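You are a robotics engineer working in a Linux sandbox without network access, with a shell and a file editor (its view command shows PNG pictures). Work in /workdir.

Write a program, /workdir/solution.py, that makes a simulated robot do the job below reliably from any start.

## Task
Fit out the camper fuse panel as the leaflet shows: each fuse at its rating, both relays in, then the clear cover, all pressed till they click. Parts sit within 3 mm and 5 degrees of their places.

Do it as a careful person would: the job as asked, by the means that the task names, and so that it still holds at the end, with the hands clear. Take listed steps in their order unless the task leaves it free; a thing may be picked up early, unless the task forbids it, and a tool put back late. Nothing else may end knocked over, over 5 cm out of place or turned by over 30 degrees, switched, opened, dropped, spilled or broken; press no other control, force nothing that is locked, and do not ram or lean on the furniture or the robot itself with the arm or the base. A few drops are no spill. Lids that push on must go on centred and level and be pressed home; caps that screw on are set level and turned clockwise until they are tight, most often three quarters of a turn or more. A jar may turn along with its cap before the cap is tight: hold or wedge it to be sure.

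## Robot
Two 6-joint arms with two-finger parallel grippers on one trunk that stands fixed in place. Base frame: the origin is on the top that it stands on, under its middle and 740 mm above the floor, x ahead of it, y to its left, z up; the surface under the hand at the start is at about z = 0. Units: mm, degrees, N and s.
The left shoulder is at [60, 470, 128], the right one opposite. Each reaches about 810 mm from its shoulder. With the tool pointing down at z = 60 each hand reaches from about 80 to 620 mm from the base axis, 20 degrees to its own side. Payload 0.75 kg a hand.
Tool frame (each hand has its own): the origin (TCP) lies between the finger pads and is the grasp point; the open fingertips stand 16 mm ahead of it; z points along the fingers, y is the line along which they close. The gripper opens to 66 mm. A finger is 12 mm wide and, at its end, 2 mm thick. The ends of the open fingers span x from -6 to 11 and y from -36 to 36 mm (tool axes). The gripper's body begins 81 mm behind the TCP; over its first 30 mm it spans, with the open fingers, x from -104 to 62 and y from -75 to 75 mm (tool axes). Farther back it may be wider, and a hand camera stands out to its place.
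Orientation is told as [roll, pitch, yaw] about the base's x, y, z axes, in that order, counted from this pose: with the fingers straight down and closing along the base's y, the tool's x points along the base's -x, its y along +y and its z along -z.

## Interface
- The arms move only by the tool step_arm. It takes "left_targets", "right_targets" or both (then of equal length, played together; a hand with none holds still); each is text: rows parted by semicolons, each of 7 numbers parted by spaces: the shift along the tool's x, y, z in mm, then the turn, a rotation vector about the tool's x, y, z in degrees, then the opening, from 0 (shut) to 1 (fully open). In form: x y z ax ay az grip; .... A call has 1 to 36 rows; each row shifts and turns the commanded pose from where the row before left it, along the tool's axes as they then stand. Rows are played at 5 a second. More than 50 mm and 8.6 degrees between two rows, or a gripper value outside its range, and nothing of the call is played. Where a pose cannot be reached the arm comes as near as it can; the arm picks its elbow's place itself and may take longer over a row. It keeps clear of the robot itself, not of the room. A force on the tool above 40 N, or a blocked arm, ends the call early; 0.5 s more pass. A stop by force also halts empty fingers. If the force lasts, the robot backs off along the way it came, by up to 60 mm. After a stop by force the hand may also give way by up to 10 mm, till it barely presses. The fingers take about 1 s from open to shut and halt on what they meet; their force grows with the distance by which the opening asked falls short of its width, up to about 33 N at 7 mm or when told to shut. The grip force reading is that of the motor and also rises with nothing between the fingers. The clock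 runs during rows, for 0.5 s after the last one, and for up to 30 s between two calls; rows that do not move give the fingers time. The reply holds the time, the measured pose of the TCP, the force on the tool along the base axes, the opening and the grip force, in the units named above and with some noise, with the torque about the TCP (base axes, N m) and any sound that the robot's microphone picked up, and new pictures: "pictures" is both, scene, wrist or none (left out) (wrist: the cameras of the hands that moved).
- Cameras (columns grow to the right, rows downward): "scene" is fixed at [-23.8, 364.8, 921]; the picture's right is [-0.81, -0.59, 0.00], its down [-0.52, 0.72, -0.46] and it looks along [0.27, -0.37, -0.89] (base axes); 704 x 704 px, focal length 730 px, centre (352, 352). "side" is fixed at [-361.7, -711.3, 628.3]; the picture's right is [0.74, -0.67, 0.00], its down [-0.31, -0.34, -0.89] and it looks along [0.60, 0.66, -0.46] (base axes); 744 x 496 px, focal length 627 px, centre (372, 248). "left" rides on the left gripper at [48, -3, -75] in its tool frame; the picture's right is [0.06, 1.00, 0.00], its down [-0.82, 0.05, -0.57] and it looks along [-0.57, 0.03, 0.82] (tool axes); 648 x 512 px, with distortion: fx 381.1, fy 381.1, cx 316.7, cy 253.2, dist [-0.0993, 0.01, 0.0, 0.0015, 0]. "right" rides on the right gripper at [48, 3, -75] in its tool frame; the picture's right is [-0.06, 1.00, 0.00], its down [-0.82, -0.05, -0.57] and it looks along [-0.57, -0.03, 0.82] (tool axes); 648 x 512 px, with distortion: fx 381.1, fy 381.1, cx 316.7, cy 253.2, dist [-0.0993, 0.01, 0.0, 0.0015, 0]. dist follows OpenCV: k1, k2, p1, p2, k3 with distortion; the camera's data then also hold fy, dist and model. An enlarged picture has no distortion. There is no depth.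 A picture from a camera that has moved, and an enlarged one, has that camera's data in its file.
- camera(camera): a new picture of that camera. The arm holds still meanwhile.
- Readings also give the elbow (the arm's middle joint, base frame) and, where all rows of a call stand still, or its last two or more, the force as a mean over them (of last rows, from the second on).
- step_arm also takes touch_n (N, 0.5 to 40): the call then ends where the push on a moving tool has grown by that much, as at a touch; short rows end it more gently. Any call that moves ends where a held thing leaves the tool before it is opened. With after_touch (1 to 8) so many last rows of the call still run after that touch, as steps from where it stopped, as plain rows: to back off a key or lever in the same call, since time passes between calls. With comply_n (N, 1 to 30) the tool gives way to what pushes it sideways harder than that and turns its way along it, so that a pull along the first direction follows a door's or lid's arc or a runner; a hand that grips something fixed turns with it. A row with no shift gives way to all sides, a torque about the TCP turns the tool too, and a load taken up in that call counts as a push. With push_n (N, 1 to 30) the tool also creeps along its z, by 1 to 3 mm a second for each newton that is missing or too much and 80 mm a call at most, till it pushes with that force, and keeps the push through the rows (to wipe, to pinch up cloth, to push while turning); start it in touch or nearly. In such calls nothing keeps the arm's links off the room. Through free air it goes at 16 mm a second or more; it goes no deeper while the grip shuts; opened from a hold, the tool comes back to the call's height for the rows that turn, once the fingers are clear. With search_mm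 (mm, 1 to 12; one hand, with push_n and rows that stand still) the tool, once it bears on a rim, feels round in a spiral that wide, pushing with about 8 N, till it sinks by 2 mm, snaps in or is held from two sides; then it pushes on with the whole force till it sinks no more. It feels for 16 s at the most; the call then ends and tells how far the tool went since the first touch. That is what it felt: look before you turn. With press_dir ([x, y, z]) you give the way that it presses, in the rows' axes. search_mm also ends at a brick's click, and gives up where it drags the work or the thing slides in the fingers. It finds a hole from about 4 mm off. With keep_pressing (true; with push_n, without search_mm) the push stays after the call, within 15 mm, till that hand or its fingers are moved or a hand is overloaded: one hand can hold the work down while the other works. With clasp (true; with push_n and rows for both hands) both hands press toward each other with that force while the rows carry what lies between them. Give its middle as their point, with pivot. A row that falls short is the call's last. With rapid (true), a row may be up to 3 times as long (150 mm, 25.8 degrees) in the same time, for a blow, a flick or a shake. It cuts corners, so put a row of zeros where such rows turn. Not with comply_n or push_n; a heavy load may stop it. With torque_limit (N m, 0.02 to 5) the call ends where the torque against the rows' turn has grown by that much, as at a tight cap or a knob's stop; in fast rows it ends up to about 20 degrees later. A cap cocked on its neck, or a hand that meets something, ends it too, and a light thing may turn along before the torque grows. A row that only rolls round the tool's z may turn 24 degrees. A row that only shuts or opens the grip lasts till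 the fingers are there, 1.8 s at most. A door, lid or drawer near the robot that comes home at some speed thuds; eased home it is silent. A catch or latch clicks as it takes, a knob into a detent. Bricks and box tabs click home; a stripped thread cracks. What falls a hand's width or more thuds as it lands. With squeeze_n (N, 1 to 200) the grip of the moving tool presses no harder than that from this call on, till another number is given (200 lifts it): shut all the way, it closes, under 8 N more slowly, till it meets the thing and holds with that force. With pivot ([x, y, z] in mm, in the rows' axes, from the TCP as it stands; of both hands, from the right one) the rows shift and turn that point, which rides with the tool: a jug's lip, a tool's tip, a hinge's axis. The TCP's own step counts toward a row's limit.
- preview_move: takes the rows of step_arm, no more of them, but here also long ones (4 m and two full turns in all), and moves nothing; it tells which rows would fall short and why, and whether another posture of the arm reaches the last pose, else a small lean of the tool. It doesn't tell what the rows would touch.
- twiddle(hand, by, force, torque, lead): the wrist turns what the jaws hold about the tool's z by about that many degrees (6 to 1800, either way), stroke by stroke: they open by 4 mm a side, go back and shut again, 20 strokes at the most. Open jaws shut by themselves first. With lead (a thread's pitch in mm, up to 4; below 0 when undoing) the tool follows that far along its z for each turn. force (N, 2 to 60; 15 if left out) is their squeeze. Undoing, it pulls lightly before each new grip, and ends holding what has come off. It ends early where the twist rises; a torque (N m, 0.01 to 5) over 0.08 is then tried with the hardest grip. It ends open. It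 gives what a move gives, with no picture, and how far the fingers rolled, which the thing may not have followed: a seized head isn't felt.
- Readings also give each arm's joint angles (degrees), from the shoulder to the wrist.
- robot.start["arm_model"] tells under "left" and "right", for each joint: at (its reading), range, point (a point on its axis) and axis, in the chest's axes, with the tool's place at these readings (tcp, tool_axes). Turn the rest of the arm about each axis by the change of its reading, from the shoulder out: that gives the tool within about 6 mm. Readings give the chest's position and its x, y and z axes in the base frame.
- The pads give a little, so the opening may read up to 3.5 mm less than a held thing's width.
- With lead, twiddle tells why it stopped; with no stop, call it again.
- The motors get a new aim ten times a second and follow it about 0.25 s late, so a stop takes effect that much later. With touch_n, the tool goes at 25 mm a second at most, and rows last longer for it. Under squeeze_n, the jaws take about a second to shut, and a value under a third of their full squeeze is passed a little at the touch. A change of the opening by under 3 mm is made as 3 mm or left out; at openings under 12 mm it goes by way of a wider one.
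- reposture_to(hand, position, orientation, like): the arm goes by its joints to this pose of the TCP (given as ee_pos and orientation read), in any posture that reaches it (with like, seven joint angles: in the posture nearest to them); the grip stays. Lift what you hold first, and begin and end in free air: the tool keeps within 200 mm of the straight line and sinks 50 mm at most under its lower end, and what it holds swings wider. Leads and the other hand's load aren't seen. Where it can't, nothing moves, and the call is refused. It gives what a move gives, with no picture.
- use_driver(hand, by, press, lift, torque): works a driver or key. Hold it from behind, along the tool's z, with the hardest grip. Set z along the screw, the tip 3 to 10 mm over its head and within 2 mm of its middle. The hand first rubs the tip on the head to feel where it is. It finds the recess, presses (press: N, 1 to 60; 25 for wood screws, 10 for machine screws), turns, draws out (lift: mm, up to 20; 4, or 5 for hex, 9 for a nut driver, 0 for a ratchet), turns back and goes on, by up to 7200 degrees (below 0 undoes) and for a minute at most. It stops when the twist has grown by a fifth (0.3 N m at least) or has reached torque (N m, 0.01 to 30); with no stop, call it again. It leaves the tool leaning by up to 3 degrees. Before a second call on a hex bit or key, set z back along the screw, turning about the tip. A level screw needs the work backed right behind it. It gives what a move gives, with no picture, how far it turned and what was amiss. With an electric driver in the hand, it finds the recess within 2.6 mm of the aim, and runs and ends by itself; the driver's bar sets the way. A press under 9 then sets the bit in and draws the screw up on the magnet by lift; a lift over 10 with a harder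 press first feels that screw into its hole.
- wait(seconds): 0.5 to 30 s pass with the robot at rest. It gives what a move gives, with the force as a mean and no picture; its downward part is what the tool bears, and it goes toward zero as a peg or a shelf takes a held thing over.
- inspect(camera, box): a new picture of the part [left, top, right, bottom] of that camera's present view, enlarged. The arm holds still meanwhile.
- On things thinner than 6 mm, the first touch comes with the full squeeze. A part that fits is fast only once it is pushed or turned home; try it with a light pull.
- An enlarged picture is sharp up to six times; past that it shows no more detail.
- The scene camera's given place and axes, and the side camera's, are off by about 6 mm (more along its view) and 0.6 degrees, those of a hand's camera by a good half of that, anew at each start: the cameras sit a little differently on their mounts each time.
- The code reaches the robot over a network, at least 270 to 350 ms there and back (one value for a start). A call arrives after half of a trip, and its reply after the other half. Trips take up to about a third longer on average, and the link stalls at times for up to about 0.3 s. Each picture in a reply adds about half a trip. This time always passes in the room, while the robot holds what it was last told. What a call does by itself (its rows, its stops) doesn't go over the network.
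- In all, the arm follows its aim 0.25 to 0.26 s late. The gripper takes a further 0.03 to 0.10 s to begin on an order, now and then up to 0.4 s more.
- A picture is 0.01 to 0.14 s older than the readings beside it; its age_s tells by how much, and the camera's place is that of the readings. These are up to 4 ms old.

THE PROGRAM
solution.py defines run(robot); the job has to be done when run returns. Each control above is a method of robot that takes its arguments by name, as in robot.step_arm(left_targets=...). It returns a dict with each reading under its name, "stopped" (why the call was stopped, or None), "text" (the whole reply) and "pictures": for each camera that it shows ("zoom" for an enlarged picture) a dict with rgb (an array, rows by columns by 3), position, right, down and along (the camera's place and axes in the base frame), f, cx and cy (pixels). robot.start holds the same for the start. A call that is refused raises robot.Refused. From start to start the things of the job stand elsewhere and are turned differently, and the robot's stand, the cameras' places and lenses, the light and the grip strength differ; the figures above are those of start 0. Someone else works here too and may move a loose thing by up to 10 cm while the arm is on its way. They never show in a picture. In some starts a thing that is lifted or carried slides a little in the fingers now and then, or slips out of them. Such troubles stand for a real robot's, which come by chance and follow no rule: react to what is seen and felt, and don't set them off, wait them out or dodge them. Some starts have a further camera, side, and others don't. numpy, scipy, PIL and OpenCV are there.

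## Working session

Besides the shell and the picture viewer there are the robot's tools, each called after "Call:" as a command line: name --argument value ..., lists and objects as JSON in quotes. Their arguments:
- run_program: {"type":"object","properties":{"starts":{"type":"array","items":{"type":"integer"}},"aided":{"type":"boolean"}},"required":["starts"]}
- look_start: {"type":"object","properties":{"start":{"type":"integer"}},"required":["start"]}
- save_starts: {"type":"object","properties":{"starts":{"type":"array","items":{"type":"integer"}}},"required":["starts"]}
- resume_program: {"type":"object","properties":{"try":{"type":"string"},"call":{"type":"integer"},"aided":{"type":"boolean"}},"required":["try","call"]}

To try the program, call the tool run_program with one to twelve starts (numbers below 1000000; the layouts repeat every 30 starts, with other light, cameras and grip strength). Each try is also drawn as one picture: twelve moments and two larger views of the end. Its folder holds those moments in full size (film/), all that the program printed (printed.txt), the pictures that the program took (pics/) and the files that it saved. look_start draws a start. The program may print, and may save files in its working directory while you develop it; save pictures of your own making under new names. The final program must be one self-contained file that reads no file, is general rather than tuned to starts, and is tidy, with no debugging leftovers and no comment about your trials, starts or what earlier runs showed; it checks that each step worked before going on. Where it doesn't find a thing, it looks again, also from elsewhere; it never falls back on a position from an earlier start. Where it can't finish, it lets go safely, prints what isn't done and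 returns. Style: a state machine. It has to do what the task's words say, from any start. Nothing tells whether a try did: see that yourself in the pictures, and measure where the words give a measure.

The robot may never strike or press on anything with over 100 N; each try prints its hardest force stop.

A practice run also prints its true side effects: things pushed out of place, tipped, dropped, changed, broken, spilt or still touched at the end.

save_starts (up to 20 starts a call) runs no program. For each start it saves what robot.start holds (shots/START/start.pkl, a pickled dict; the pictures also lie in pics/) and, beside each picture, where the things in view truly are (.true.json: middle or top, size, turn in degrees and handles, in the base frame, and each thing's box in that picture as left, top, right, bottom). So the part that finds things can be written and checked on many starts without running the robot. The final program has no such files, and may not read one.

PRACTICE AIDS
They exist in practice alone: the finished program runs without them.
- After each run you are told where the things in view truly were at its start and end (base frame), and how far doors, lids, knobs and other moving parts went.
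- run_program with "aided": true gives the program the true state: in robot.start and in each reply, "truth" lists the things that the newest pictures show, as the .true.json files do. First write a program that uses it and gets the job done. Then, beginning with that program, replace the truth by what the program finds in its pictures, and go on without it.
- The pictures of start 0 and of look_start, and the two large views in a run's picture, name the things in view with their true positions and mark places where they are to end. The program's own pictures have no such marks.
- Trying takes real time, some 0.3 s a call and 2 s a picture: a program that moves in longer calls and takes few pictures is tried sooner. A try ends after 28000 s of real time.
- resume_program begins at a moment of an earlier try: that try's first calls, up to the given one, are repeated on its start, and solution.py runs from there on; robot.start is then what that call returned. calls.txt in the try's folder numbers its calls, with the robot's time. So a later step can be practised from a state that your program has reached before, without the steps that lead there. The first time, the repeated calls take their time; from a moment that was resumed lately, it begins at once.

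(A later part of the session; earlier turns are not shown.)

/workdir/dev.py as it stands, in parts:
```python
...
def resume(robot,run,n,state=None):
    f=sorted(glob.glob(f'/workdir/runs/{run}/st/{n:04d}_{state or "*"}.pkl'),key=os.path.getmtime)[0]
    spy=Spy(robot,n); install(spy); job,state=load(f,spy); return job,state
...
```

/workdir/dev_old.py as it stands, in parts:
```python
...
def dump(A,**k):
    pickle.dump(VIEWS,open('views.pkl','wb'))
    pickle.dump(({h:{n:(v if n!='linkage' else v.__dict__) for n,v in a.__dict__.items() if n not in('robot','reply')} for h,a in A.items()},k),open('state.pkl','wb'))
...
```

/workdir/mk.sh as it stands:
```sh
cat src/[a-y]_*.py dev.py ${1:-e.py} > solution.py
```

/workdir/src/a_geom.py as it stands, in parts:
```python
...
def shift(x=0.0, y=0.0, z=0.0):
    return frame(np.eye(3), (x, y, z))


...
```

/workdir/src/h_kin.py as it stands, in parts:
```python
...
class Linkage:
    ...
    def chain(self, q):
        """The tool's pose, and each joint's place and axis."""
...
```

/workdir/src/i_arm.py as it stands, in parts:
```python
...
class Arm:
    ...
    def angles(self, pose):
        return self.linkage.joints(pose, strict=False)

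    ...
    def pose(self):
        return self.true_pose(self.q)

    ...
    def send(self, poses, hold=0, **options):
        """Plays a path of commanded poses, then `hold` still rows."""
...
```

```bash
cd /workdir; grep -v '^       F' runs/017_start2/printed.txt | sed -n 8,190p | cut -c1-190
```

```text
     leaflet [  3.   588.87 -24.95] holders [array([159. , 207.5, 162.5]), array([   0.,  220., -125.])] [('green', array([195., 102.]), 0), ('red', array([178.,  68.]), 0), ('yellow', array
[39] t=95 locate 30 A fuse left
     find_part v41 q=0.57 [187.86 107.8   30.7 ] up [-0. -0.  1.] moved [-7.14  5.3   0.7 ]
[41] t=110 plan 30 A fuse left
     plan left 0 > 0 open 43 cost 0.0 final cpu 0.1
[41] t=110 pick 30 A fuse left
     find_again v43 q=0.98 None
[43] t=115 locate 30 A fuse left
     find_part v45 q=0.70 [187.77 107.58  30.7 ] up [-0. -0.  1.] moved [-0.09 -0.21  0.  ]
[45] t=117 plan 30 A fuse left
     plan left 0 > 0 open 43 cost 0.0 final cpu 0.1
[45] t=117 pick 30 A fuse left
     find_again v47 q=0.98 [-0.    0.    0.11  0.2   0.12  0.02]
     find_held v54 q=0.90 w=28.2 [ 0.69  1.09 -0.49 -0.45  1.2  -1.23]
[55] t=134 carry 30 A fuse left
     find_held v56 q=0.93 w=28.2 [-0.93 -1.76  1.07  0.2   0.6   1.31]
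     find_held v58 q=0.94 w=28.2 [ 0.56 -0.12 -0.1   0.11  0.1   0.01]
[58] t=138 insert 30 A fuse left
     panel here v59 (15, array([ 0.07, -0.15,  0.02,  0.11, -0.28,  0.01]))
     touch [-0.67  1.09 -0.11] F [ 6.8 -8.6  1.2] rot [-0.22 -0.13  0.02]
[74] t=160 press 30 A fuse left
     touch [ 0.04 -0.79 -0.19] F [ 5.5 -6.1  9. ] rot [-0.11  0.09 -0.44]
[90] t=181 press 30 A fuse left
     touch [-0.65  0.17 -0.16] F [-0.1 -0.6  3.3] rot [ 0.08  0.09 -0.34]
   !! 99 ['heard: snap']
[102] t=198 next_part 30 A fuse left
[102] t=198 locate 50 A fuse left
     find_part v104 q=0.86 [173.19  69.98  30.7 ] up [-0.  0.  1.] moved [-4.31  2.48  0.7 ]
[104] t=201 plan 50 A fuse left
     plan left 0 > 0 open 43 cost 0.0 final cpu 0.1
[104] t=201 pick 50 A fuse left
     find_again v106 q=0.98 [ 0.    0.   -0.26  0.41  0.31  1.21]
     find_held v111 q=0.91 w=28.2 [ 0.1   0.16  0.13 -0.47  1.86 -1.57]
[112] t=215 carry 50 A fuse left
     find_held v113 q=0.87 w=28.2 [-0.23  0.56 -0.25 -0.   -0.08 -0.1 ]
     find_held v115 q=0.93 w=28.2 [ 0.12 -0.29 -0.09  0.05  0.17  0.25]
[115] t=220 insert 50 A fuse left
     panel here v116 (14, array([ 0.05, -0.14,  0.02,  0.05, -0.27,  0.  ]))
     touch [ 1.   -0.3   1.22] F [ 6.3 -7.4 13.8] rot [ 0.01 -0.08 -0.02]
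     find_held v128 q=0.94 w=28.2 [-0.11 -0.06  0.04  0.    0.01  0.13]
     touch [-0.41  0.16  1.95] F [-4.3  7.6 -3.8] rot [-0.48 -0.33 -0.41]
     find_held v142 q=0.93 w=28.2 [-0.05 -0.12  0.02  0.03 -0.   -0.04]
     touch [ 0.05  0.49 -1.06] F [ 10.6 -14.8   2.4] rot [-0.55 -0.06  0.19]
     find_held v155 q=0.92 w=28.2 [ 0.01 -0.3   0.13  0.06 -0.08 -0.12]
     touch [ 0.39 -0.77  1.09] F [ 4.  -7.2 11.3] rot [-0.3  -0.16 -0.51]
     find_held v168 q=0.89 w=28.2 [-0.21  0.08 -0.22  0.03 -0.02  0.16]
     touch [-0.23 -0.77  1.17] F [  9.2 -14.9   2.5] rot [-0.86 -0.39  0.42]
     find_held v182 q=0.94 w=28.2 [ 0.03 -0.08  0.04 -0.02  0.04  0.04]
     touch [-0.25 -1.33  4.06] F [ 4.  -7.9 -1.3] rot [-0.73 -0.08  0.4 ]
     find_held v195 q=0.92 w=28.2 [ 0.09 -0.55  0.28  0.08 -0.06 -0.16]
     touch [-0.4   0.18 -0.5 ] F [-1.6  0.7  4.2] rot [-0.37  0.19 -0.21]
[207] t=337 press 50 A fuse left
     touch [ 0.22  0.21 -0.17] F [ 3.2 -2.7  4.6] rot [-0.29 -0.35 -0.3 ]
   !! 219 ['heard: snap']
[221] t=356 next_part 50 A fuse left
[221] t=356 locate 20 A fuse left
     find_part v223 q=0.86 [228.71 220.18  30.7 ] up [-0.  0.  1.] moved [-1.29  0.18  0.7 ]
[223] t=360 plan 20 A fuse left
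     plan left 10 > 10 open 43 cost 0.1 final cpu 0.1
[223] t=360 pick 20 A fuse left
     find_again v225 q=1.00 [-0.    0.   -0.07  0.22  0.15  0.07]
     find_held v231 q=0.90 w=28.2 [-1.4  -0.08  0.18 -0.36  1.42  0.28]
[232] t=378 carry 20 A fuse left
     find_held v233 q=0.93 w=28.2 [ 0.34 -0.13  0.05  0.09 -0.1  -0.29]
     find_held v235 q=0.94 w=28.2 [ 0.23  0.03 -0.04  0.04 -0.1  -0.13]
[235] t=386 insert 20 A fuse left
     panel here v236 (12, array([ 0.05, -0.14,  0.03,  0.04, -0.36,  0.11]))
     touch [0.63 1.22 3.58] F [ 0.5  0.7 -0.9] rot [ 0.42  0.38 -0.  ]
     find_held v246 q=0.93 w=28.2 [ 0.06 -0.09  0.07  0.04 -0.03 -0.04]
     touch [-0.53 -0.05  5.14] F [-0.5  0.2 -1.1] rot [-0.24 -0.1   0.18]
     find_held v257 q=0.94 w=28.2 [-0.08 -0.01 -0.02 -0.   -0.    0.04]
     touch [-0.17  0.71 -0.43] F [ 10.3 -14.3   0.5] rot [-0.83 -0.79  0.17]
     find_held v272 q=0.94 w=28.2 [-0.01 -0.08  0.05  0.02  0.   -0.01]
     touch [-0.4  -0.85  0.32] F [ 4.8 -6.8  9.7] rot [-0.34  0.01  0.26]
     find_held v283 q=0.92 w=28.2 [-0.01  0.1  -0.03 -0.01 -0.05 -0.04]
     touch [0.64 0.1  0.44] F [-0.1  1.5  4.3] rot [-0.44 -0.28  0.38]
[296] t=464 press 20 A fuse left
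     touch [-0.45  2.27  0.36] F [-9.2 13.7  0.3] rot [ 0.73  0.22 -0.07]
   !! 306 ['heard: snap']
[308] t=481 next_part 20 A fuse left
[308] t=481 locate 60 A fuse left
     find_part v310 q=0.77 [242.65 257.57  30.7 ] up [0. 0. 1.] moved [-2.35  0.07  0.7 ]
[310] t=486 plan 60 A fuse left
     plan left -10 > -10 open 43 cost 0.2 final cpu 0.1
[310] t=486 pick 60 A fuse left
     find_again v312 q=0.82 [ 0.    0.    0.23 -0.01  0.26 -0.98]
     find_held v319 q=1.00 w=28.2 [-0.13 -0.45  0.05  0.35 -0.12  0.51]
[320] t=506 carry 60 A fuse left
     find_held v321 q=0.98 w=28.2 [ 0.08  0.29  0.05 -0.05 -0.05  0.05]
     find_held v324 q=0.91 w=28.2 [-0.61 -0.66 -0.12  0.08 -0.3   0.39]
[324] t=516 insert 60 A fuse left
     panel here v325 (2, array([-0.2 , -0.45,  0.05, -0.22,  0.04,  0.67]))
     touch [1.2  0.28 0.53] F [ 2.3 -4.4  4.3] rot [ 0.11 -0.17  0.05]
     find_held v335 q=0.91 w=28.2 [-0.24  0.08  0.09 -0.04  0.01  0.06]
     touch [ 0.03 -0.74 -0.54] F [ 11.3 -16.5   3.7] rot [ 0.29 -0.19 -0.32]
     find_held v348 q=0.91 w=28.2 [-0.19 -0.05 -0.03 -0.03 -0.01 -0.11]
     touch [-0.36 -0.51  0.17] F [  9.8 -16.    2.8] rot [-0.5  -0.52 -0.56]
     find_held v362 q=0.91 w=28.2 [ 0.04  0.03  0.01  0.03 -0.04  0.14]
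     touch [ 0.53  0.59 -1.34] F [ 6.  -9.9  6.9] rot [-0.29  0.29  0.36]
[373] t=579 press 60 A fuse left
     touch [-1.3   0.86  0.25] F [-10.5  14.4  -0.8] rot [0.36 0.49 0.23]
   !! 384 ['heard: snap']
[386] t=598 next_part 60 A fuse left
[386] t=598 locate 40 A fuse left
     find_part v388 q=0.73 [200.15 145.34  30.7 ] up [-0. -0.  1.] moved [-2.35  0.34  0.7 ]
[388] t=602 plan 40 A fuse left
     plan left -20 > -20 open 43 cost 0.5 final cpu 0.1
[388] t=602 pick 40 A fuse left
     find_again v390 q=1.00 [0.   0.   1.57 0.75 0.11 0.93]
     find_held v396 q=0.91 w=28.2 [ 0.2  -0.36  0.06 -0.18  0.81  0.06]
[397] t=623 carry 40 A fuse left
     find_held v398 q=0.92 w=28.2 [ 0.   -0.19 -0.06  0.04  0.04  0.29]
     find_held v401 q=0.82 w=28.2 [ 0.16  1.32  0.24 -0.45 -0.23 -0.65]
[401] t=638 insert 40 A fuse left
     panel here v402 (4, array([-0.18, -0.45,  0.03, -0.22,  0.04,  0.44]))
     touch [-0.   -0.72  5.21] F [-2.3  3.3  1.2] rot [-0.51  0.04 -0.34]
     find_held v413 q=0.81 w=28.2 [-0.   -0.12 -0.21  0.12  0.08  0.46]
     touch [-0.98  0.3   4.86] F [-5.5  8.7 -2.3] rot [ 0.05  0.07 -0.01]
     find_held v423 q=0.80 w=28.2 [-0.16 -0.08 -0.06  0.05 -0.06  0.1 ]
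     touch [-0.12 -0.41  4.45] F [ 1.  -2.2 -1. ] rot [-0.23  0.23 -0.72]
     find_held v434 q=0.87 w=28.2 [ 0.48 -0.32  0.24 -0.05  0.02 -0.73]
     touch [-0.1  -0.44 -0.52] F [ 3.2 -4.4  3.2] rot [-0.17 -0.38  0.13]
[447] t=699 press 40 A fuse left
     touch [-0.12 -1.13  1.92] F [-4.2  6.6  8.3] rot [-0.39  0.17 -0.08]
[465] t=723 press 40 A fuse left
     touch [-0.46  0.62 -2.82] F [-2.1  4.1  4.3] rot [ 0.2  -0.01 -0.03]
   !! 475 ['heard: snap']
[477] t=740 locate 40 A fuse left
     find_part v479 q=0.79 [345.56 -71.37  39.7 ] up [-0. -0.  1.] moved [-1.46  0.05 -6.67]
[479] t=742 plan 40 A fuse left
     plan right 0 > 0 open 43 cost 0.4 final cpu 0.1
[479] t=742 pick 40 A fuse left
     find_again v483 q=0.73 [-0.    0.    0.82  0.09  0.71  2.16]
   !! 489 ['stopped in row 1 (right hand): the force on the tool passed its limit at 40 N (the readings are from after the stop); the commanded pose is now the measured one']
[490] t=772 locate 40 A fuse right
   EXC Halted ['locate:1715', 'go_to_view:1609', 'go:1580', 'travel:1466'] [350.21 -66.09  62.56] 65.6
[491] t=774 recover 40 A fuse right
[492] t=776 survey 40 A fuse right
[511] t=812 read 40 A fuse left
     leaflet [  3.   588.87 -24.95] holders [array([162. , 207.5, 162.5]), array([   0.,  220., -125.])] [('orange', array([355., -78.]), 0), ('grey', array([ 95., -78.]), 3), ('grey', array
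[511] t=812 locate 40 A fuse left
     find_part v513 q=0.72 [347.   -72.19  39.7 ] up [ 0. -0.  1.] moved [-8.    5.31  9.7 ]
[513] t=820 plan 40 A fuse left
     plan right 0 > 0 open 43 cost 0.4 final cpu 0.1
[513] t=820 pick 40 A fuse left
     find_again v516 q=0.79 [-0.   -0.   -1.63  0.39 -0.37  1.22]
     find_held v523 q=0.90 w=28.2 [ 0.21 -2.83  1.15  0.2  -1.66 -1.27]
   !! 524 ['heard: pop']
[524] t=847 carry 40 A fuse right
     find_held v525 q=0.80 w=28.2 [-2.83  3.97  0.4  -1.24 -2.75 -5.97]
     find_held v528 q=0.91 w=28.2 [-0.76  0.37 -0.82  0.1   0.44  0.9 ]
[528] t=861 insert 40 A fuse right
     panel here v529 (7, array([-0.1 , -0.33,  0.06,  0.19, -0.37, -0.09]))
     touch [0.35 0.76 0.46] F [2.9 5.3 2.6] rot [ 0.81 -0.93  0.07]
     find_held v544 q=0.93 w=28.2 [ 0.13  0.03 -0.08  0.04 -0.14 -0.28]
     touch [-0.58 -0.48 -0.48] F [ 8.1 10.8  1.5] rot [ 1.13 -0.81 -0.13]
     find_held v558 q=0.92 w=28.2 [-0.23 -0.08 -0.04 -0.01  0.14  0.35]
     touch [ 0.13 -0.45  0.37] F [0.7 2.4 2.9] rot [-0.03 -0.04  0.19]
[570] t=914 press 40 A fuse right
     touch [0.47 0.4  0.6 ] F [-3.2 -2.4  6.2] rot [ 0.57 -0.38 -0.2 ]
[588] t=939 press 40 A fuse right
     touch [ 1.11  0.45 -0.05] F [1.7 2.2 4.8] rot [-0.08  0.15  0.36]
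   !! 603 ['heard: snap']
[605] t=963 next_part 40 A fuse right
[605] t=963 locate first relay right
     find_part v607 q=0.81 [ 99.88 -78.57  11.58] up [-0.01 -1.   -0.  ] moved [ 4.88 -1.07 -6.42]
[607] t=966 plan first relay right
     plan right 45 > -45 open 42 cost 4.0 ('station', array([140., -40.,  11.]), array([0., 0., 1.])) cpu 1.1
[607] t=966 pick first relay right
     find_again v611 q=0.00 None
[611] t=986 locate first relay right
     find_part v613 q=0.00 [ 63.64 -82.5   27.06] up [0. 1. 0.] moved [-36.23  -3.93  15.48]
[613] t=995 locate first relay right
     find_part v615 q=0.35 [331.45 -97.9   32.5 ] up [ 0. -0.  1.] moved [-18.55  12.1   14.5 ]
[615] t=1002 locate first relay right
     find_part v617 q=0.53 [ 331.94 -120.09   34.  ] up [1. 0. 0.] moved [-18.06  32.41  16.  ]
[617] t=1005 plan first relay right
     plan right 0 > 0 open 40 cost 6.8 ('station', array([ 150.83, -113.75,   14.  ]), array([1., 0., 0.])) cpu 0.7
[617] t=1005 pick first relay right
     find_again v619 q=0.20 None
[619] t=1009 locate first relay right
     find_part v621 q=0.27 [324.02 -91.63  34.  ] up [ 0. -1. -0.] moved [-7.91 28.46  0.  ]
[621] t=1011 locate first relay right
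```

```bash
cd /workdir; awk '/^\[58\]/,/^\[308\]/' runs/017_start2/printed.txt | grep -v 'find_\|plan\|locate\|pick\|carry' | cut -c1-100
```

```text
[58] t=138 insert 30 A fuse left
     panel here v59 (15, array([ 0.07, -0.15,  0.02,  0.11, -0.28,  0.01]))
     touch [-0.67  1.09 -0.11] F [ 6.8 -8.6  1.2] rot [-0.22 -0.13  0.02]
       F4 [-0.24  1.65 -1.04] [ 4.9 -6.9  3.6]
       F7 [ 0.11  1.64 -1.42] [ 4.1 -5.2  4.6]
       F10 [ 0.46  1.57 -2.62] [ 7.1 -8.3  6.8]
       F12 [ 0.52  1.56 -2.9 ] [ 3.6 -4.   8.2]
       F14 [ 0.52  1.76 -3.3 ] [ 6.6 -6.4  9.1]
       F14 [ 0.52  1.76 -3.5 ] [ 1.6 -0.2  8.4]
[74] t=160 press 30 A fuse left
     touch [ 0.04 -0.79 -0.19] F [ 5.5 -6.1  9. ] rot [-0.11  0.09 -0.44]
       F8 [-0.58 -0.45 -2.35] [ 0.3 -1.4  9.7]
       F14 [-1.74  0.2  -4.32] [ 2.1 -3.8 18.8]
       F18 [-1.53 -0.34 -5.42] [ 1.1 -1.1 21.1]
       F21 [-1.53 -0.24 -5.42] [ 6.3 -8.6 27.5]
       F24 [-1.52 -0.11 -5.51] [ 5.5 -6.1 28.4]
       F27 [-1.49 -0.02 -5.69] [ 3.3 -5.  29.9]
       F30 [-1.3   0.18 -6.09] [ 5.9 -7.6 33.1]
[90] t=181 press 30 A fuse left
     touch [-0.65  0.17 -0.16] F [-0.1 -0.6  3.3] rot [ 0.08  0.09 -0.34]
       F8 [-1.12  1.1  -6.24] [0.  0.4 8.9]
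   !! 99 ['heard: snap']
       F14 [ 0.48  0.69 -8.08] [ 5.2 -7.2 21.7]
       F18 [ 0.72  0.9  -8.97] [ 2.2 -1.7 21.6]
[102] t=198 next_part 30 A fuse left
[115] t=220 insert 50 A fuse left
     panel here v116 (14, array([ 0.05, -0.14,  0.02,  0.05, -0.27,  0.  ]))
     touch [ 1.   -0.3   1.22] F [ 6.3 -7.4 13.8] rot [ 0.01 -0.08 -0.02]
       F4 [ 0.96 -0.22  1.22] [  8.4 -11.2  15.3]
       F7 [ 0.96 -0.22  1.22] [ 1.4 -2.2 11.1]
       F10 [ 0.9  -0.17  1.19] [ 2.2 -2.5 13.3]
       F12 [ 0.9  -0.17  1.09] [ 2.1 -2.4 18.3]
     touch [-0.41  0.16  1.95] F [-4.3  7.6 -3.8] rot [-0.48 -0.33 -0.41]
       F4 [-0.82  0.99  3.95] [-5.1  7.1 -3.7]
       F7 [-0.32  1.65  5.6 ] [-6.9 11.5 -3.5]
       F10 [-0.7   1.4   5.67] [-1.9  1.1  0.1]
       F12 [-1.54  2.77  6.38] [-9.4 15.3 -2.2]
     touch [ 0.05  0.49 -1.06] F [ 10.6 -14.8   2.4] rot [-0.55 -0.06  0.19]
       F4 [-0.14  0.62 -0.69] [-0.5  2.6 -3.6]
       F7 [-0.3   0.73 -0.21] [-1.3  3.  -1.4]
       F10 [-0.39  0.73 -0.11] [ 3.1 -4.1  2. ]
       F12 [-0.38  0.73 -0.21] [  7.7 -11.3   9. ]
     touch [ 0.39 -0.77  1.09] F [ 4.  -7.2 11.3] rot [-0.3  -0.16 -0.51]
       F4 [ 0.38 -0.78  1.19] [-2.7  4.9  5.6]
       F7 [ 0.38 -0.78  1.09] [ 1.8 -4.5 11.4]
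       F10 [ 0.32 -0.72  1.06] [ 4.4 -8.  17.4]
       F12 [ 0.31 -0.77  1.07] [-5.4  7.  10.7]
     touch [-0.23 -0.77  1.17] F [  9.2 -14.9   2.5] rot [-0.86 -0.39  0.42]
       F4 [-0.45  2.52  4.97] [-5.6  9.6 -4.6]
       F7 [-0.41  3.5   6.42] [-6.2 10.6 -3.2]
       F10 [-0.52  3.4   6.02] [ 5.4 -7.8  3.2]
       F12 [-0.87  4.08  5.02] [-2.6  5.1 -0.3]
     touch [-0.25 -1.33  4.06] F [ 4.  -7.9 -1.3] rot [-0.73 -0.08  0.4 ]
       F4 [-0.21 -1.27  4.05] [  6.7 -12.    1.2]
       F7 [-0.08 -0.09  3.99] [ 2.3 -3.6  0.2]
       F10 [-0.36  0.83  3.82] [-3.5  6.2 -1.1]
       F12 [-1.78  3.23  3.57] [-7.7 10.4 -1.5]
     touch [-0.4   0.18 -0.5 ] F [-1.6  0.7  4.2] rot [-0.37  0.19 -0.21]
       F4 [-0.87  0.48 -1.34] [-4.5  6.7  2.5]
       F7 [-0.82  0.23 -2.81] [-5.2  7.2  4.5]
       F10 [-0.84  0.44 -5.41] [-4.4  5.9  7.8]
       F12 [-0.91  0.38 -7.21] [-1.1 -1.2 13.2]
[207] t=337 press 50 A fuse left
     touch [ 0.22  0.21 -0.17] F [ 3.2 -2.7  4.6] rot [-0.29 -0.35 -0.3 ]
       F8 [-0.05  0.26 -0.83] [-5.4  9.7  9.9]
       F14 [-0.25  0.16 -1.03] [ 3.9 -6.  19.8]
       F18 [-0.36  0.16 -1.23] [-0.6  0.9 20.5]
   !! 219 ['heard: snap']
       F21 [-0.99  0.39 -5.01] [-0.1  0.3 20.5]
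[221] t=356 next_part 50 A fuse left
[235] t=386 insert 20 A fuse left
     panel here v236 (12, array([ 0.05, -0.14,  0.03,  0.04, -0.36,  0.11]))
     touch [0.63 1.22 3.58] F [ 0.5  0.7 -0.9] rot [ 0.42  0.38 -0.  ]
       F4 [1.16 2.6  0.75] [  8.  -11.4   0.8]
       F7 [1.07 2.66 0.57] [ 0.1 -0.7  2.5]
       F10 [1.08 2.73 0.58] [ 2.8 -4.5  5.3]
       F12 [1.07 2.83 0.59] [ 2.1 -4.9  7.6]
     touch [-0.53 -0.05  5.14] F [-0.5  0.2 -1.1] rot [-0.24 -0.1   0.18]
       F4 [-1.66  1.54  4.95] [ 2.5 -1.7 -2.5]
       F7 [-2.46  2.79  3.55] [ 6.5 -9.7  1.3]
       F10 [-2.64  3.72  3.38] [-4.   8.  -1.5]
       F12 [-3.12  4.89  2.3 ] [-10.4  13.5  -1.5]
     touch [-0.17  0.71 -0.43] F [ 10.3 -14.3   0.5] rot [-0.83 -0.79  0.17]
       F4 [-2.7   1.82  5.24] [-7.4 12.3 -3.8]
       F7 [-3.61  4.02  5.46] [-8.6 12.2 -3.9]
       F10 [-3.51  3.92  5.56] [-6.6  8.8 -0.4]
       F12 [-4.    5.19  3.68] [-3.2  5.8  0.3]
     touch [-0.4  -0.85  0.32] F [ 4.8 -6.8  9.7] rot [-0.34  0.01  0.26]
       F4 [-0.37 -0.9   0.3 ] [ 5.9 -9.6 13.2]
       F7 [-0.37 -0.9   0.3 ] [ 1.1 -2.8 10. ]
       F10 [-0.37 -0.8   0.3 ] [ 1.7 -4.9 15.5]
       F12 [-0.37 -0.8   0.3 ] [ 6.  -9.8 17.5]
     touch [0.64 0.1  0.44] F [-0.1  1.5  4.3] rot [-0.44 -0.28  0.38]
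       F4 [-1.12  1.43 -2.6 ] [-7.8 12.5  1.4]
       F7 [-1.23  1.29 -3.39] [0.3 0.8 7.9]
       F10 [-1.12  1.61 -6.91] [  7.5 -10.6  15.3]
[296] t=464 press 20 A fuse left
     touch [-0.45  2.27  0.36] F [-9.2 13.7  0.3] rot [ 0.73  0.22 -0.07]
       F8 [-0.26  1.2   0.16] [-3.9  5.6 12.8]
       F14 [ 0.14  1.4  -0.04] [ 1.7 -1.6 17.5]
       F18 [ 1.2   3.15 -1.21] [-2.9  4.6 18.9]
       F21 [ 0.89  3.59 -3.7 ] [-6.1  7.4 18.6]
   !! 306 ['heard: snap']
       F24 [ 0.39  3.63 -4.8 ] [ 2.6 -4.4 25.7]
[308] t=481 next_part 20 A fuse left
```

```bash
cd /workdir; sed -n 1,3p runs/017_start2/calls.txt | cut -c1-300; sed -n 116,132p runs/017_start2/calls.txt | cut -c1-260; for f in m1 m2 m3 m4 m5; do echo "== $f"; head -c 1500 $f.py; done
```

```text
1 1.6 s step_arm
2 6.5 s step_arm
3 8.2 s step_arm
116 220.4 s camera
117 222.3 s step_arm
118 223.4 s step_arm
119 224.7 s step_arm
120 225.8 s step_arm
121 227.0 s step_arm
122 228.2 s step_arm
123 229.6 s step_arm
124 231.0 s step_arm
125 232.4 s step_arm
126 233.8 s step_arm
127 235.8 s step_arm
128 236.1 s inspect
129 237.5 s step_arm
130 238.7 s step_arm
131 239.9 s step_arm
132 241.1 s step_arm
== m1
import pickle,numpy as np,cv2
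from base import *
L=pickle.load(open('runs/005_start5/log.pkl','rb'))
Z=[r['pictures']['zoom'] for t,r,c in L if 'zoom' in r.get('pictures',{})]
def slots(p):
    g=cv2.cvtColor(p['rgb'],cv2.COLOR_RGB2GRAY).astype(np.float32)
    th=cv2.morphologyEx(g,cv2.MORPH_TOPHAT,np.ones((25,25)))
    bg=g-th
    m=((th>55)&(bg<70)).astype(np.uint8)
    n,lab,st,c=cv2.connectedComponentsWithStats(m)
    out=[]
    for i in range(1,n):
        if st[i,4]<25 or st[i,4]>1200: continue
        ys,xs=np.nonzero(lab==i)
        (cx,cy),(w,h),a=cv2.minAreaRect(np.c_[xs,ys].astype(np.float32))
        w,h=max(w,h)+1,min(w,h)+1
        if not 1.8<w/h<4.5 or xs.min()==0 or ys.min()==0 or xs.max()==g.shape[1]-1: continue
        mm=cv2.dilate((lab==i).astype(np.uint8),np.ones((3,3)))>0
        ys,xs=np.nonzero(mm); ww=np.maximum(th[mm]-20,0)
        out.append((np.sum(xs*ww)/ww.sum(),np.sum(ys*ww)/ww.sum(),w,h))
    return np.array(out)
def back(p,uv,z):
    d=p['along']+np.outer((uv[:,0]-p['cx'])/p['f'],p['right'])+np.outer((uv[:,1]-p['cy'])/p['f'],p['down'])
    return p['position']+d*((z-p['position'][2])/d[:,2])[:,None]
if __name__=='__main__':
  for k,p in enumerate(Z):
    s=slots(p); print(k,len(s),p['f'],p['cx'],p['cy'],p['rgb'].shape)
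    if k in(0,2,6): 
        P=back(p,s[:,:2],28); o=np.argsort(-P[:,1]); print(np.c_[s,P[:,:2]][o].round(1))
== m2
from m1 import *
from scipy.optimize import least_squares
from show import mosaic
# panel frame: X to the back, Y to the left, z=0 on the deck; origin at first fuse
def model(q):
    b,r1,r2,a,c,d,e=q
    P=[(s*b,-30*i,0) for i in range(5) for s in(-1,1)]
    for y in(r1,r2): P+=[(e,y+a,0),(e,y-a,0),(c,y,0),(d,y,0)]
    return np.array(P,float)
q0=[8.15,-158,-196,8.2,-8.2,8.2,0]
def proj(p,M,P):
    X=P@M[:3,:3].T+M[:3,3]
    return np.c_[X[:,0]/X[:,2]*p['f']+p['cx'],X[:,1]/X[:,2]*p['f']+p['cy']]
def camT(p): return T(Rot.from_matrix(np.c_[p['right'],p['down'],p['along']]).as_matrix(),p['position'])
W=T(rm([0,0,-1.1]),[352.5,-43,33])
obs=[]
for k,p in enumerate(Z):
    s=slots(p)[:,:2]; M=inv(camT(p))@W
    best=None
    for dx in range(-8,9,2):
      for dy in range(-8,9,2):
        M2=M@T(np.eye(3),[dx,dy,0]); uv=proj(p,M2,model(q0)); D=np.linalg.norm(uv[:,None]-s[None],axis=2).min(1)
        sc=np.minimum(D,12*p['f']/331).sum()
        if best is None or sc<best[0]: best=(sc,M2)
    M=best[1]
    for th in(8,5,3):
        uv=proj(p,M,model(q0)); D=np.linalg.norm(uv[:,None]-s[None],axis=2); j=D.argmin(1); ok=D.min(1)<th*p['f']/331
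        if ok.sum()<5: break
        f=lambda x:(proj(p,M@T(rm(x[:3]),x[3:]),model(q0)[ok])-s[j[ok]]).ravel()
        x=least_squares(lambda x:np.r_[f(x),x*.02],np.zeros(6),loss='soft_l1').x; M=M@T(rm(x[:3]),x[3:])
    if ok.sum()>=6: obs.append((k,p,M,ok,s[j[ok]]))
def res(x):
    return np.concatenate([(proj(p,M@T(rm(x[7+6*i:10+6*i]),x[10+6*i:13== m3
import pickle,numpy as np,cv2,json
from base import *
Z,V=pickle.load(open('v/pan5.pkl','rb'))
def proj(p,M,P):
    X=P@M[:3,:3].T+M[:3,3]
    return np.c_[X[:,0]/X[:,2]*p['f']+p['cx'],X[:,1]/X[:,2]*p['f']+p['cy']]
def camT(p): return T(Rot.from_matrix(np.c_[p['right'],p['down'],p['along']]).as_matrix(),p['position'])
sc={k:np.array(v) for k,v in json.load(open('runs/004_start5/pics/005_zoom.json')).items()}; sc['rgb']=cv2.imread('runs/004_start5/pics/005_zoom.png')[...,::-1]
P=np.array([(8.15,0,0),(-8.15,0,0),(8.15,-120,0),(-8.15,-120,0),(8.93,-196.5,0),(-7.55,-196.5,0)])
uv=np.array([(186,383),(208,409),(426,249),(448,274),(570,169),(593,192)],float)
from scipy.optimize import least_squares
W=T(rm([0,0,-.8]),[350,-45,33]); M=inv(camT(sc))@W
x=least_squares(lambda x:(proj(sc,M@T(rm([0,0,x[0]]),x[1:]),P)-uv).ravel(),np.zeros(4)).x; M=M@T(rm([0,0,x[0]]),x[1:]); print(x)
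Z.append(sc);V[12]=M; pickle.dump((Z,V),open('v/pan5b.pkl','wb'))
s=5;out=[]
for k in(0,10,12):
    Y,X=np.meshgrid(np.arange(60,-260,-1/s),np.arange(45,-60,-1/s))
    uv=proj(Z[k],V[k],np.c_[X.ravel(),Y.ravel(),0*X.ravel()]).astype(np.float32).reshape(*X.shape,2)
    im=cv2.remap(Z[k]['rgb'][...,::-1].copy(),uv,None,cv2.INTER_CUBIC); im=(255*(im/255)**.5).astype(np.uint8)
    for y in range(60,-260,-20): cv2.line(im,((60-y)*s,0),((60-y)*s,12),(0,0,255)); cv2.putText(im,str(y),((60-y)*s,24),0,.4,(0,0,255))
    for x in range(40,-60,-10): cv2.line(im,(0,(45-x)*s),(12,(45-x)*s),(0,0,255)); cv2.putText(im,str(x),(== m4
exec(open('src/a_geom.py').read());exec(open('src/b_view.py').read())
import pickle
Z,V=pickle.load(open('v/pan5b.pkl','rb'))
# units: pitch 30, origin first fuse on deck
def slotm(q):
    b,r1,r2,a,c,d,e=q[:7]
    P=[(s*b,-30*i,0) for i in range(5) for s in(-1,1)];K=[0]*10
    for y in(r1,r2): P+=[(e,y+a,0),(e,y-a,0),(c,y,0),(d,y,0)];K+=[1,1,1,2]
    return np.array(P,float),K
def rect(x0,x1,y0,y1,z,n=12):
    t=np.linspace(.08,.92,n);P=[];D=[]
    for a,b in(((x0,y0),(x1,y0)),((x1,y0),(x1,y1)),((x1,y1),(x0,y1)),((x0,y1),(x0,y0))):
        a=np.r_[a,z];b=np.r_[b,z];P.append(a+np.outer(t,b-a));D.append(np.tile((b-a)/norm(b-a),(n,1)))
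    return np.vstack(P),np.vstack(D)
def edges(q):
    P1,D1=rect(*q[7:12]); P2,D2=rect(*q[12:16],q[11])
    return np.vstack([P1,P2]),np.vstack([D1,D2])
q=np.array([8.15,-157.8,-196.5,8.24,-7.55,8.93,1.03, -40,-25,-219.5,20.5,-6, -41,26,-224,25.])
def tmpl(l,w,s):
    n=int(8*s);y,x=np.mgrid[-n:n+1,-n:n+1]/s
    t=np.clip((l/2-abs(y))*s+.5,0,1)*np.clip((w/2-abs(x))*s+.5,0,1)-np.clip((l/2-.8-abs(y))*s+.5,0,1)*np.clip((w/2-.8-abs(x))*s+.5,0,1)
    t=blur(t.astype(np.float32),.3*s); a=int((l/2+1.2)*s);b=int((w/2+1.2)*s)
    return t[n-a:n+a+1,n-b:n+b+1].copy()
s=6;TM=[tmpl(10.4,3.7,s),tmpl(8.8,3.7,s),tmpl(3.7,8.8,s)]
VW={k:View(Z[k]) for k in V}
for v in VW.values(): v.pose=np.eye(4)
for it in range(4):
    ob=[]
    for k,v in VW.items():
        P,K=slotm(q);idx=[];uv=[]
        for i,(p,kk) in enumerate(zip(P,K)):
            t=TM[kk];a,b=t.shap== m5
exec(open('src/a_geom.py').read())
import pickle
from base import meas
L=pickle.load(open('runs/005_start5/log.pkl','rb'))
s=pickle.load(open('shots/5/start.pkl','rb'))
def fk(m,q):
    M=np.eye(4)
    for at,p,a,x in zip(m['at'],m['point'],m['axis'],q):
        R=rot(np.array(a)*(x-at)); M=M@frame(R,np.array(p)-R@p)
    return shift(0,0,128)@M@frame(Rotation.from_matrix(np.array(m['tool_axes']).T).as_matrix(),m['tcp'])
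for h in('left','right'):
    m=s['arm_model'][h]
    print(h,fk(m,np.zeros(7)).round(2))
    M=np.eye(4)
    for at,p,a in zip(m['at'],m['point'],m['axis']):
        print(apply(M,p).round(2),(M[:3,:3]@a).round(4))
        R=rot(np.array(a)*(-at)); M=M@frame(R,np.array(p)-R@p)
for t,r,c in L:
    if t in('view','a'):
        for h in('right',): print(twist(inv(meas(r,h))@fk(s['arm_model'][h],r[h+'_joint angles'])).round(2), r[h+'_joint angles'])
for t,r,c in L:
    if t=='view':
        p=r['pictures']['right'];A=np.c_[p['right'],p['down'],p['along']];C=inv(meas(r,'right'))@frame(Rotation.from_matrix(A).as_matrix(),p['position']);print(twist(C).round(2))
print(C.round(4))
for i in range(0,30,4):
    s=pickle.load(open(f'shots/{i}/start.pkl','rb'));p=s['pictures']['right'];A=np.c_[p['right'],p['down'],p['along']];C=inv(meas(s,'right'))@frame(Rotation.from_matrix(A).as_matrix(),p['position']);print(i,twist(C).round(1),p['f'],p['cx'],p['cy'],p['dist'],p['rgb'].shape,s['pictures']['scene']['rgb'].shape,s['pictures']['scene'].get('dist'),fk(s['arm_model']['right']
```

```bash
cd /workdir; for d in runs/*/; do echo "$d $(grep -o 'search_mm=[0-9.a-z]*\|push_n=[0-9.a-z]*\|touch_n=[0-9.a-z]*\|comply_n=[0-9.a-z]*' $d/solution.py 2>/dev/null | sort | uniq -c | tr -s ' \n' ' ') $(wc -l < $d/calls.txt)"; done
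```

```text
runs/003_start5/  
runs/004_start5/  7
runs/005_start5/  77
runs/006_start10/  1
runs/006_start15/  63
runs/006_start27/  67
runs/007_start15/  41
runs/008_start15/  65
runs/009_start15/  66
runs/010_start15/  80
runs/011_start15/  176
runs/012_start15/  78
runs/013_start15/  108
runs/014_start15/  97
runs/015_start2/  43
runs/015_start22/  43
runs/015_start48/  43
runs/015_start57/  44
runs/015_start9/  43
runs/016_start15/  343
runs/017_start15/  299
runs/017_start2/  674bash: runs/003_start5//calls.txt: No such file or directory
```

```bash
cd /workdir; cat > e.py <<'E'
def run(robot):
    job,state=resume(robot,'017_start2',115,'insert'); arm=job.arm; LOG=[]
    print(arm.lag, arm.q)
    q0=arm.q; p0=arm.pose
    def log(tag):
        c=arm.angles(arm.command); r=arm.reply
        LOG.append((tag,c,arm.q,arm.force,np.array(r['left_moment']),r['t']))
        tool,places,axes=arm.linkage.chain(arm.q)
        tau=np.cross(axes,tool[:3,3]-places)@arm.force/1000+axes@np.array(r['left_moment'])
        print(f'{tag:5s} c',(c-q0)[[0,1,2,4]],'q',(arm.q-q0)[[0,1,2,4]],'lead',(c-arm.q)[[0,1,2,4]],'tau',tau[[0,1,2,4]],'p',(arm.pose-p0)[:3,3])
    for i in range(5): arm.send([],1); log('h1')
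    for i in range(3): arm.send([],4); log('h4')
    for i in range(14): arm.send([shift(z=-1)@arm.command],1); log('dn')
    for i in range(14): arm.send([shift(z=1)@arm.command],1); log('up')
    c=arm.angles(arm.command)
    for j,d,n in((1,.25,9),(1,-.25,12),(2,.15,9),(2,-.15,10)):
        for i in range(n):
            c[j]+=d; arm.send([arm.linkage.pose(c)],1); log(f'j{j}')
    pickle.dump(LOG,open('log.pkl','wb'))
E
sh mk.sh
```

```text
(no output)
```

Call:
resume_program --try "017_start2" --call 115 --aided true

```text
start 2: the program ran to its end; ended at 311 s after 76 calls; force stops 0; side effects: maxi fuse red is still touched; picture: runs/018_start2/film.png
truly, at the start (base frame, mm): blue blade fuse middle [242.0, 257.0, 24.0], turned -109.0 degrees; yellow blade fuse middle [229.0, 219.0, 24.0], turned -109.0 degrees; orange blade fuse middle [203.0, 143.0, 24.0], turned -109.0 degrees; green blade fuse middle [189.0, 106.0, 24.0], turned -109.0 degrees; red blade fuse middle [176.0, 68.0, 24.0], turned -109.0 degrees; cube relay middle [98.0, -79.0, 14.0], turned 173.0 degrees; cube relay middle [178.0, -279.0, 14.0], turned 57.0 degrees; clear fuse cover middle [364.0, -304.0, 20.0], turned 11.0 degrees; relay holder middle [225.0, -125.0, 10.0], turned -90.0 degrees; purple blade fuse middle [216.0, 181.0, 24.0], turned -109.0 degrees; fuse holder middle [209.0, 162.0, 10.0], turned -109.0 degrees; leaflet middle [589.0, -21.0, 133.0], turned -87.0 degrees; padlock middle [640.0, 470.0, 8.0], turned -50.0 degrees
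truly, at the end (base frame, mm): blue blade fuse middle [242.0, 256.0, 24.0], turned -110.0 degrees; yellow blade fuse middle [229.0, 219.0, 24.0], turned -110.0 degrees; orange blade fuse middle [202.0, 143.0, 24.0], turned -110.0 degrees; green blade fuse middle [350.0, 53.0, 34.0], turned -90.0 degrees; red blade fuse middle [351.0, 20.0, 63.0], turned -90.0 degrees; cube relay middle [98.0, -79.0, 14.0], turned 173.0 degrees; cube relay middle [178.0, -279.0, 14.0], turned 57.0 degrees; clear fuse cover middle [364.0, -304.0, 20.0], turned 11.0 degrees; relay holder middle [225.0, -125.0, 10.0], turned -90.0 degrees; fuse holder middle [209.0, 162.0, 10.0], turned -110.0 degrees; purple blade fuse middle [215.0, 181.0, 24.0], turned -110.0 degrees; leaflet middle [589.0, -21.0, 133.0], turned -87.0 degrees; safety goggles middle [620.0, -550.0, 37.0], turned -76.0 degrees
.96   0.47 -11.63]
j2    c [-0.18 -0.05 -0.24  0.24] q [-0.21  1.48  0.17  0.01] lead [ 0.03 -1.52 -0.41  0.23] tau [-0.06 -1.6  -4.87 -3.63] p [  0.51   2.72 -14.74]
j2    c [-0.18 -0.05 -0.09  0.24] q [-0.22  1.44  0.1   0.35] lead [ 0.04 -1.48 -0.19 -0.11] tau [0.35 2.79 2.85 1.07] p [  0.23   3.52 -13.95]
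j2    c [-0.18 -0.05  0.06  0.24] q [-0.25  1.39  0.08  0.32] lead [ 0.07 -1.44 -0.02 -0.09] tau [-0.32  0.2  -1.42 -1.44] p [  0.43   3.42 -13.45]
j2    c [-0.18 -0.05  0.21  0.24] q [-0.24  1.38  0.    0.41] lead [ 0.06 -1.43  0.2  -0.18] tau [ 0.28 -0.1  -1.63 -1.5 ] p [  0.33   3.32 -12.95]
j2    c [-0.18 -0.05  0.36  0.24] q [-0.24  1.39 -0.05  0.46] lead [ 0.06 -1.44  0.41 -0.22] tau [-0.34 -0.56 -3.   -2.45] p [  0.43   3.32 -12.75]
j2    c [-0.18 -0.05  0.51  0.24] q [-0.25  1.36  0.52  0.14] lead [ 0.07 -1.4  -0.01  0.09] tau [-0.05 -0.05 -2.46 -2.29] p [ -0.15   4.45 -15.36]
j2    c [-0.18 -0.05  0.66  0.24] q [-0.25  1.25  1.13 -0.13] lead [ 0.07 -1.3  -0.47  0.37] tau [-0.4   0.55 -1.46 -1.78] p [ -0.83   5.77 -17.46]
j2    c [-0.18 -0.05  0.51  0.24] q [-0.25  1.26  0.73  0.26] lead [ 0.07 -1.3  -0.22 -0.02] tau [0.37 3.05 2.89 0.97] p [ -0.72   5.46 -15.46]
j2    c [-0.18 -0.05  0.36  0.24] q [-0.22  1.16  0.81  0.14] lead [ 0.04 -1.2  -0.45  0.09] tau [0.02 1.35 0.92 0.03] p [ -0.73   5.25 -14.95]
j2    c [-0.18 -0.05  0.21  0.24] q [-0.26  1.1   0.76  0.02] lead [ 0.08 -1.15 -0.55  0.22] tau [ 0.28  1.13 -0.59 -1.03] p [ -0.14   4.84 -14.24]
j2    c [-0.18 -0.05  0.06  0.24] q [-0.26  1.13  0.65  0.11] lead [ 0.08 -1.17 -0.59  0.12] tau [0.27 2.61 2.67 1.02] p [ -0.04   4.73 -13.84]
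j2    c [-0.18 -0.05 -0.09  0.24] q [-0.23  1.14 -0.13  0.37] lead [ 0.05 -1.18  0.04 -0.14] tau [-0.24  2.75  3.49  1.74] p [  1.03   2.68 -10.  ]
j2    c [-0.18 -0.05 -0.24  0.24] q [-0.23  1.06 -0.11  0.44] lead [ 0.05 -1.1  -0.13 -0.21] tau [-0.14  1.44  0.8  -0.01] p [ 0.94  2.88 -9.3 ]
j2    c [-0.18 -0.05 -0.39  0.24] q [-0.24  1.16 -0.54  0.54] lead [ 0.06 -1.21  0.15 -0.3 ] tau [0.05 2.08 2.92 1.51] p [ 1.61  1.76 -8.1 ]
j2    c [-0.18 -0.05 -0.54  0.24] q [-0.25  1.13 -0.56  0.51] lead [ 0.07 -1.18  0.02 -0.27] tau [-0.03  0.65 -0.01 -0.3 ] p [ 1.71  1.56 -7.7 ]
j2    c [-0.18 -0.05 -0.69  0.24] q [-0.22  0.97 -0.55  0.38] lead [ 0.04 -1.02 -0.14 -0.14] tau [-0.04  1.22  0.52 -0.08] p [ 1.9   1.03 -6.27]
j2    c [-0.18 -0.05 -0.84  0.24] q [-0.26  1.06 -1.13  0.56] lead [ 0.08 -1.11  0.29 -0.32] tau [-0.02  1.59  2.02  1.01] p [ 2.88 -0.29 -4.17]
```

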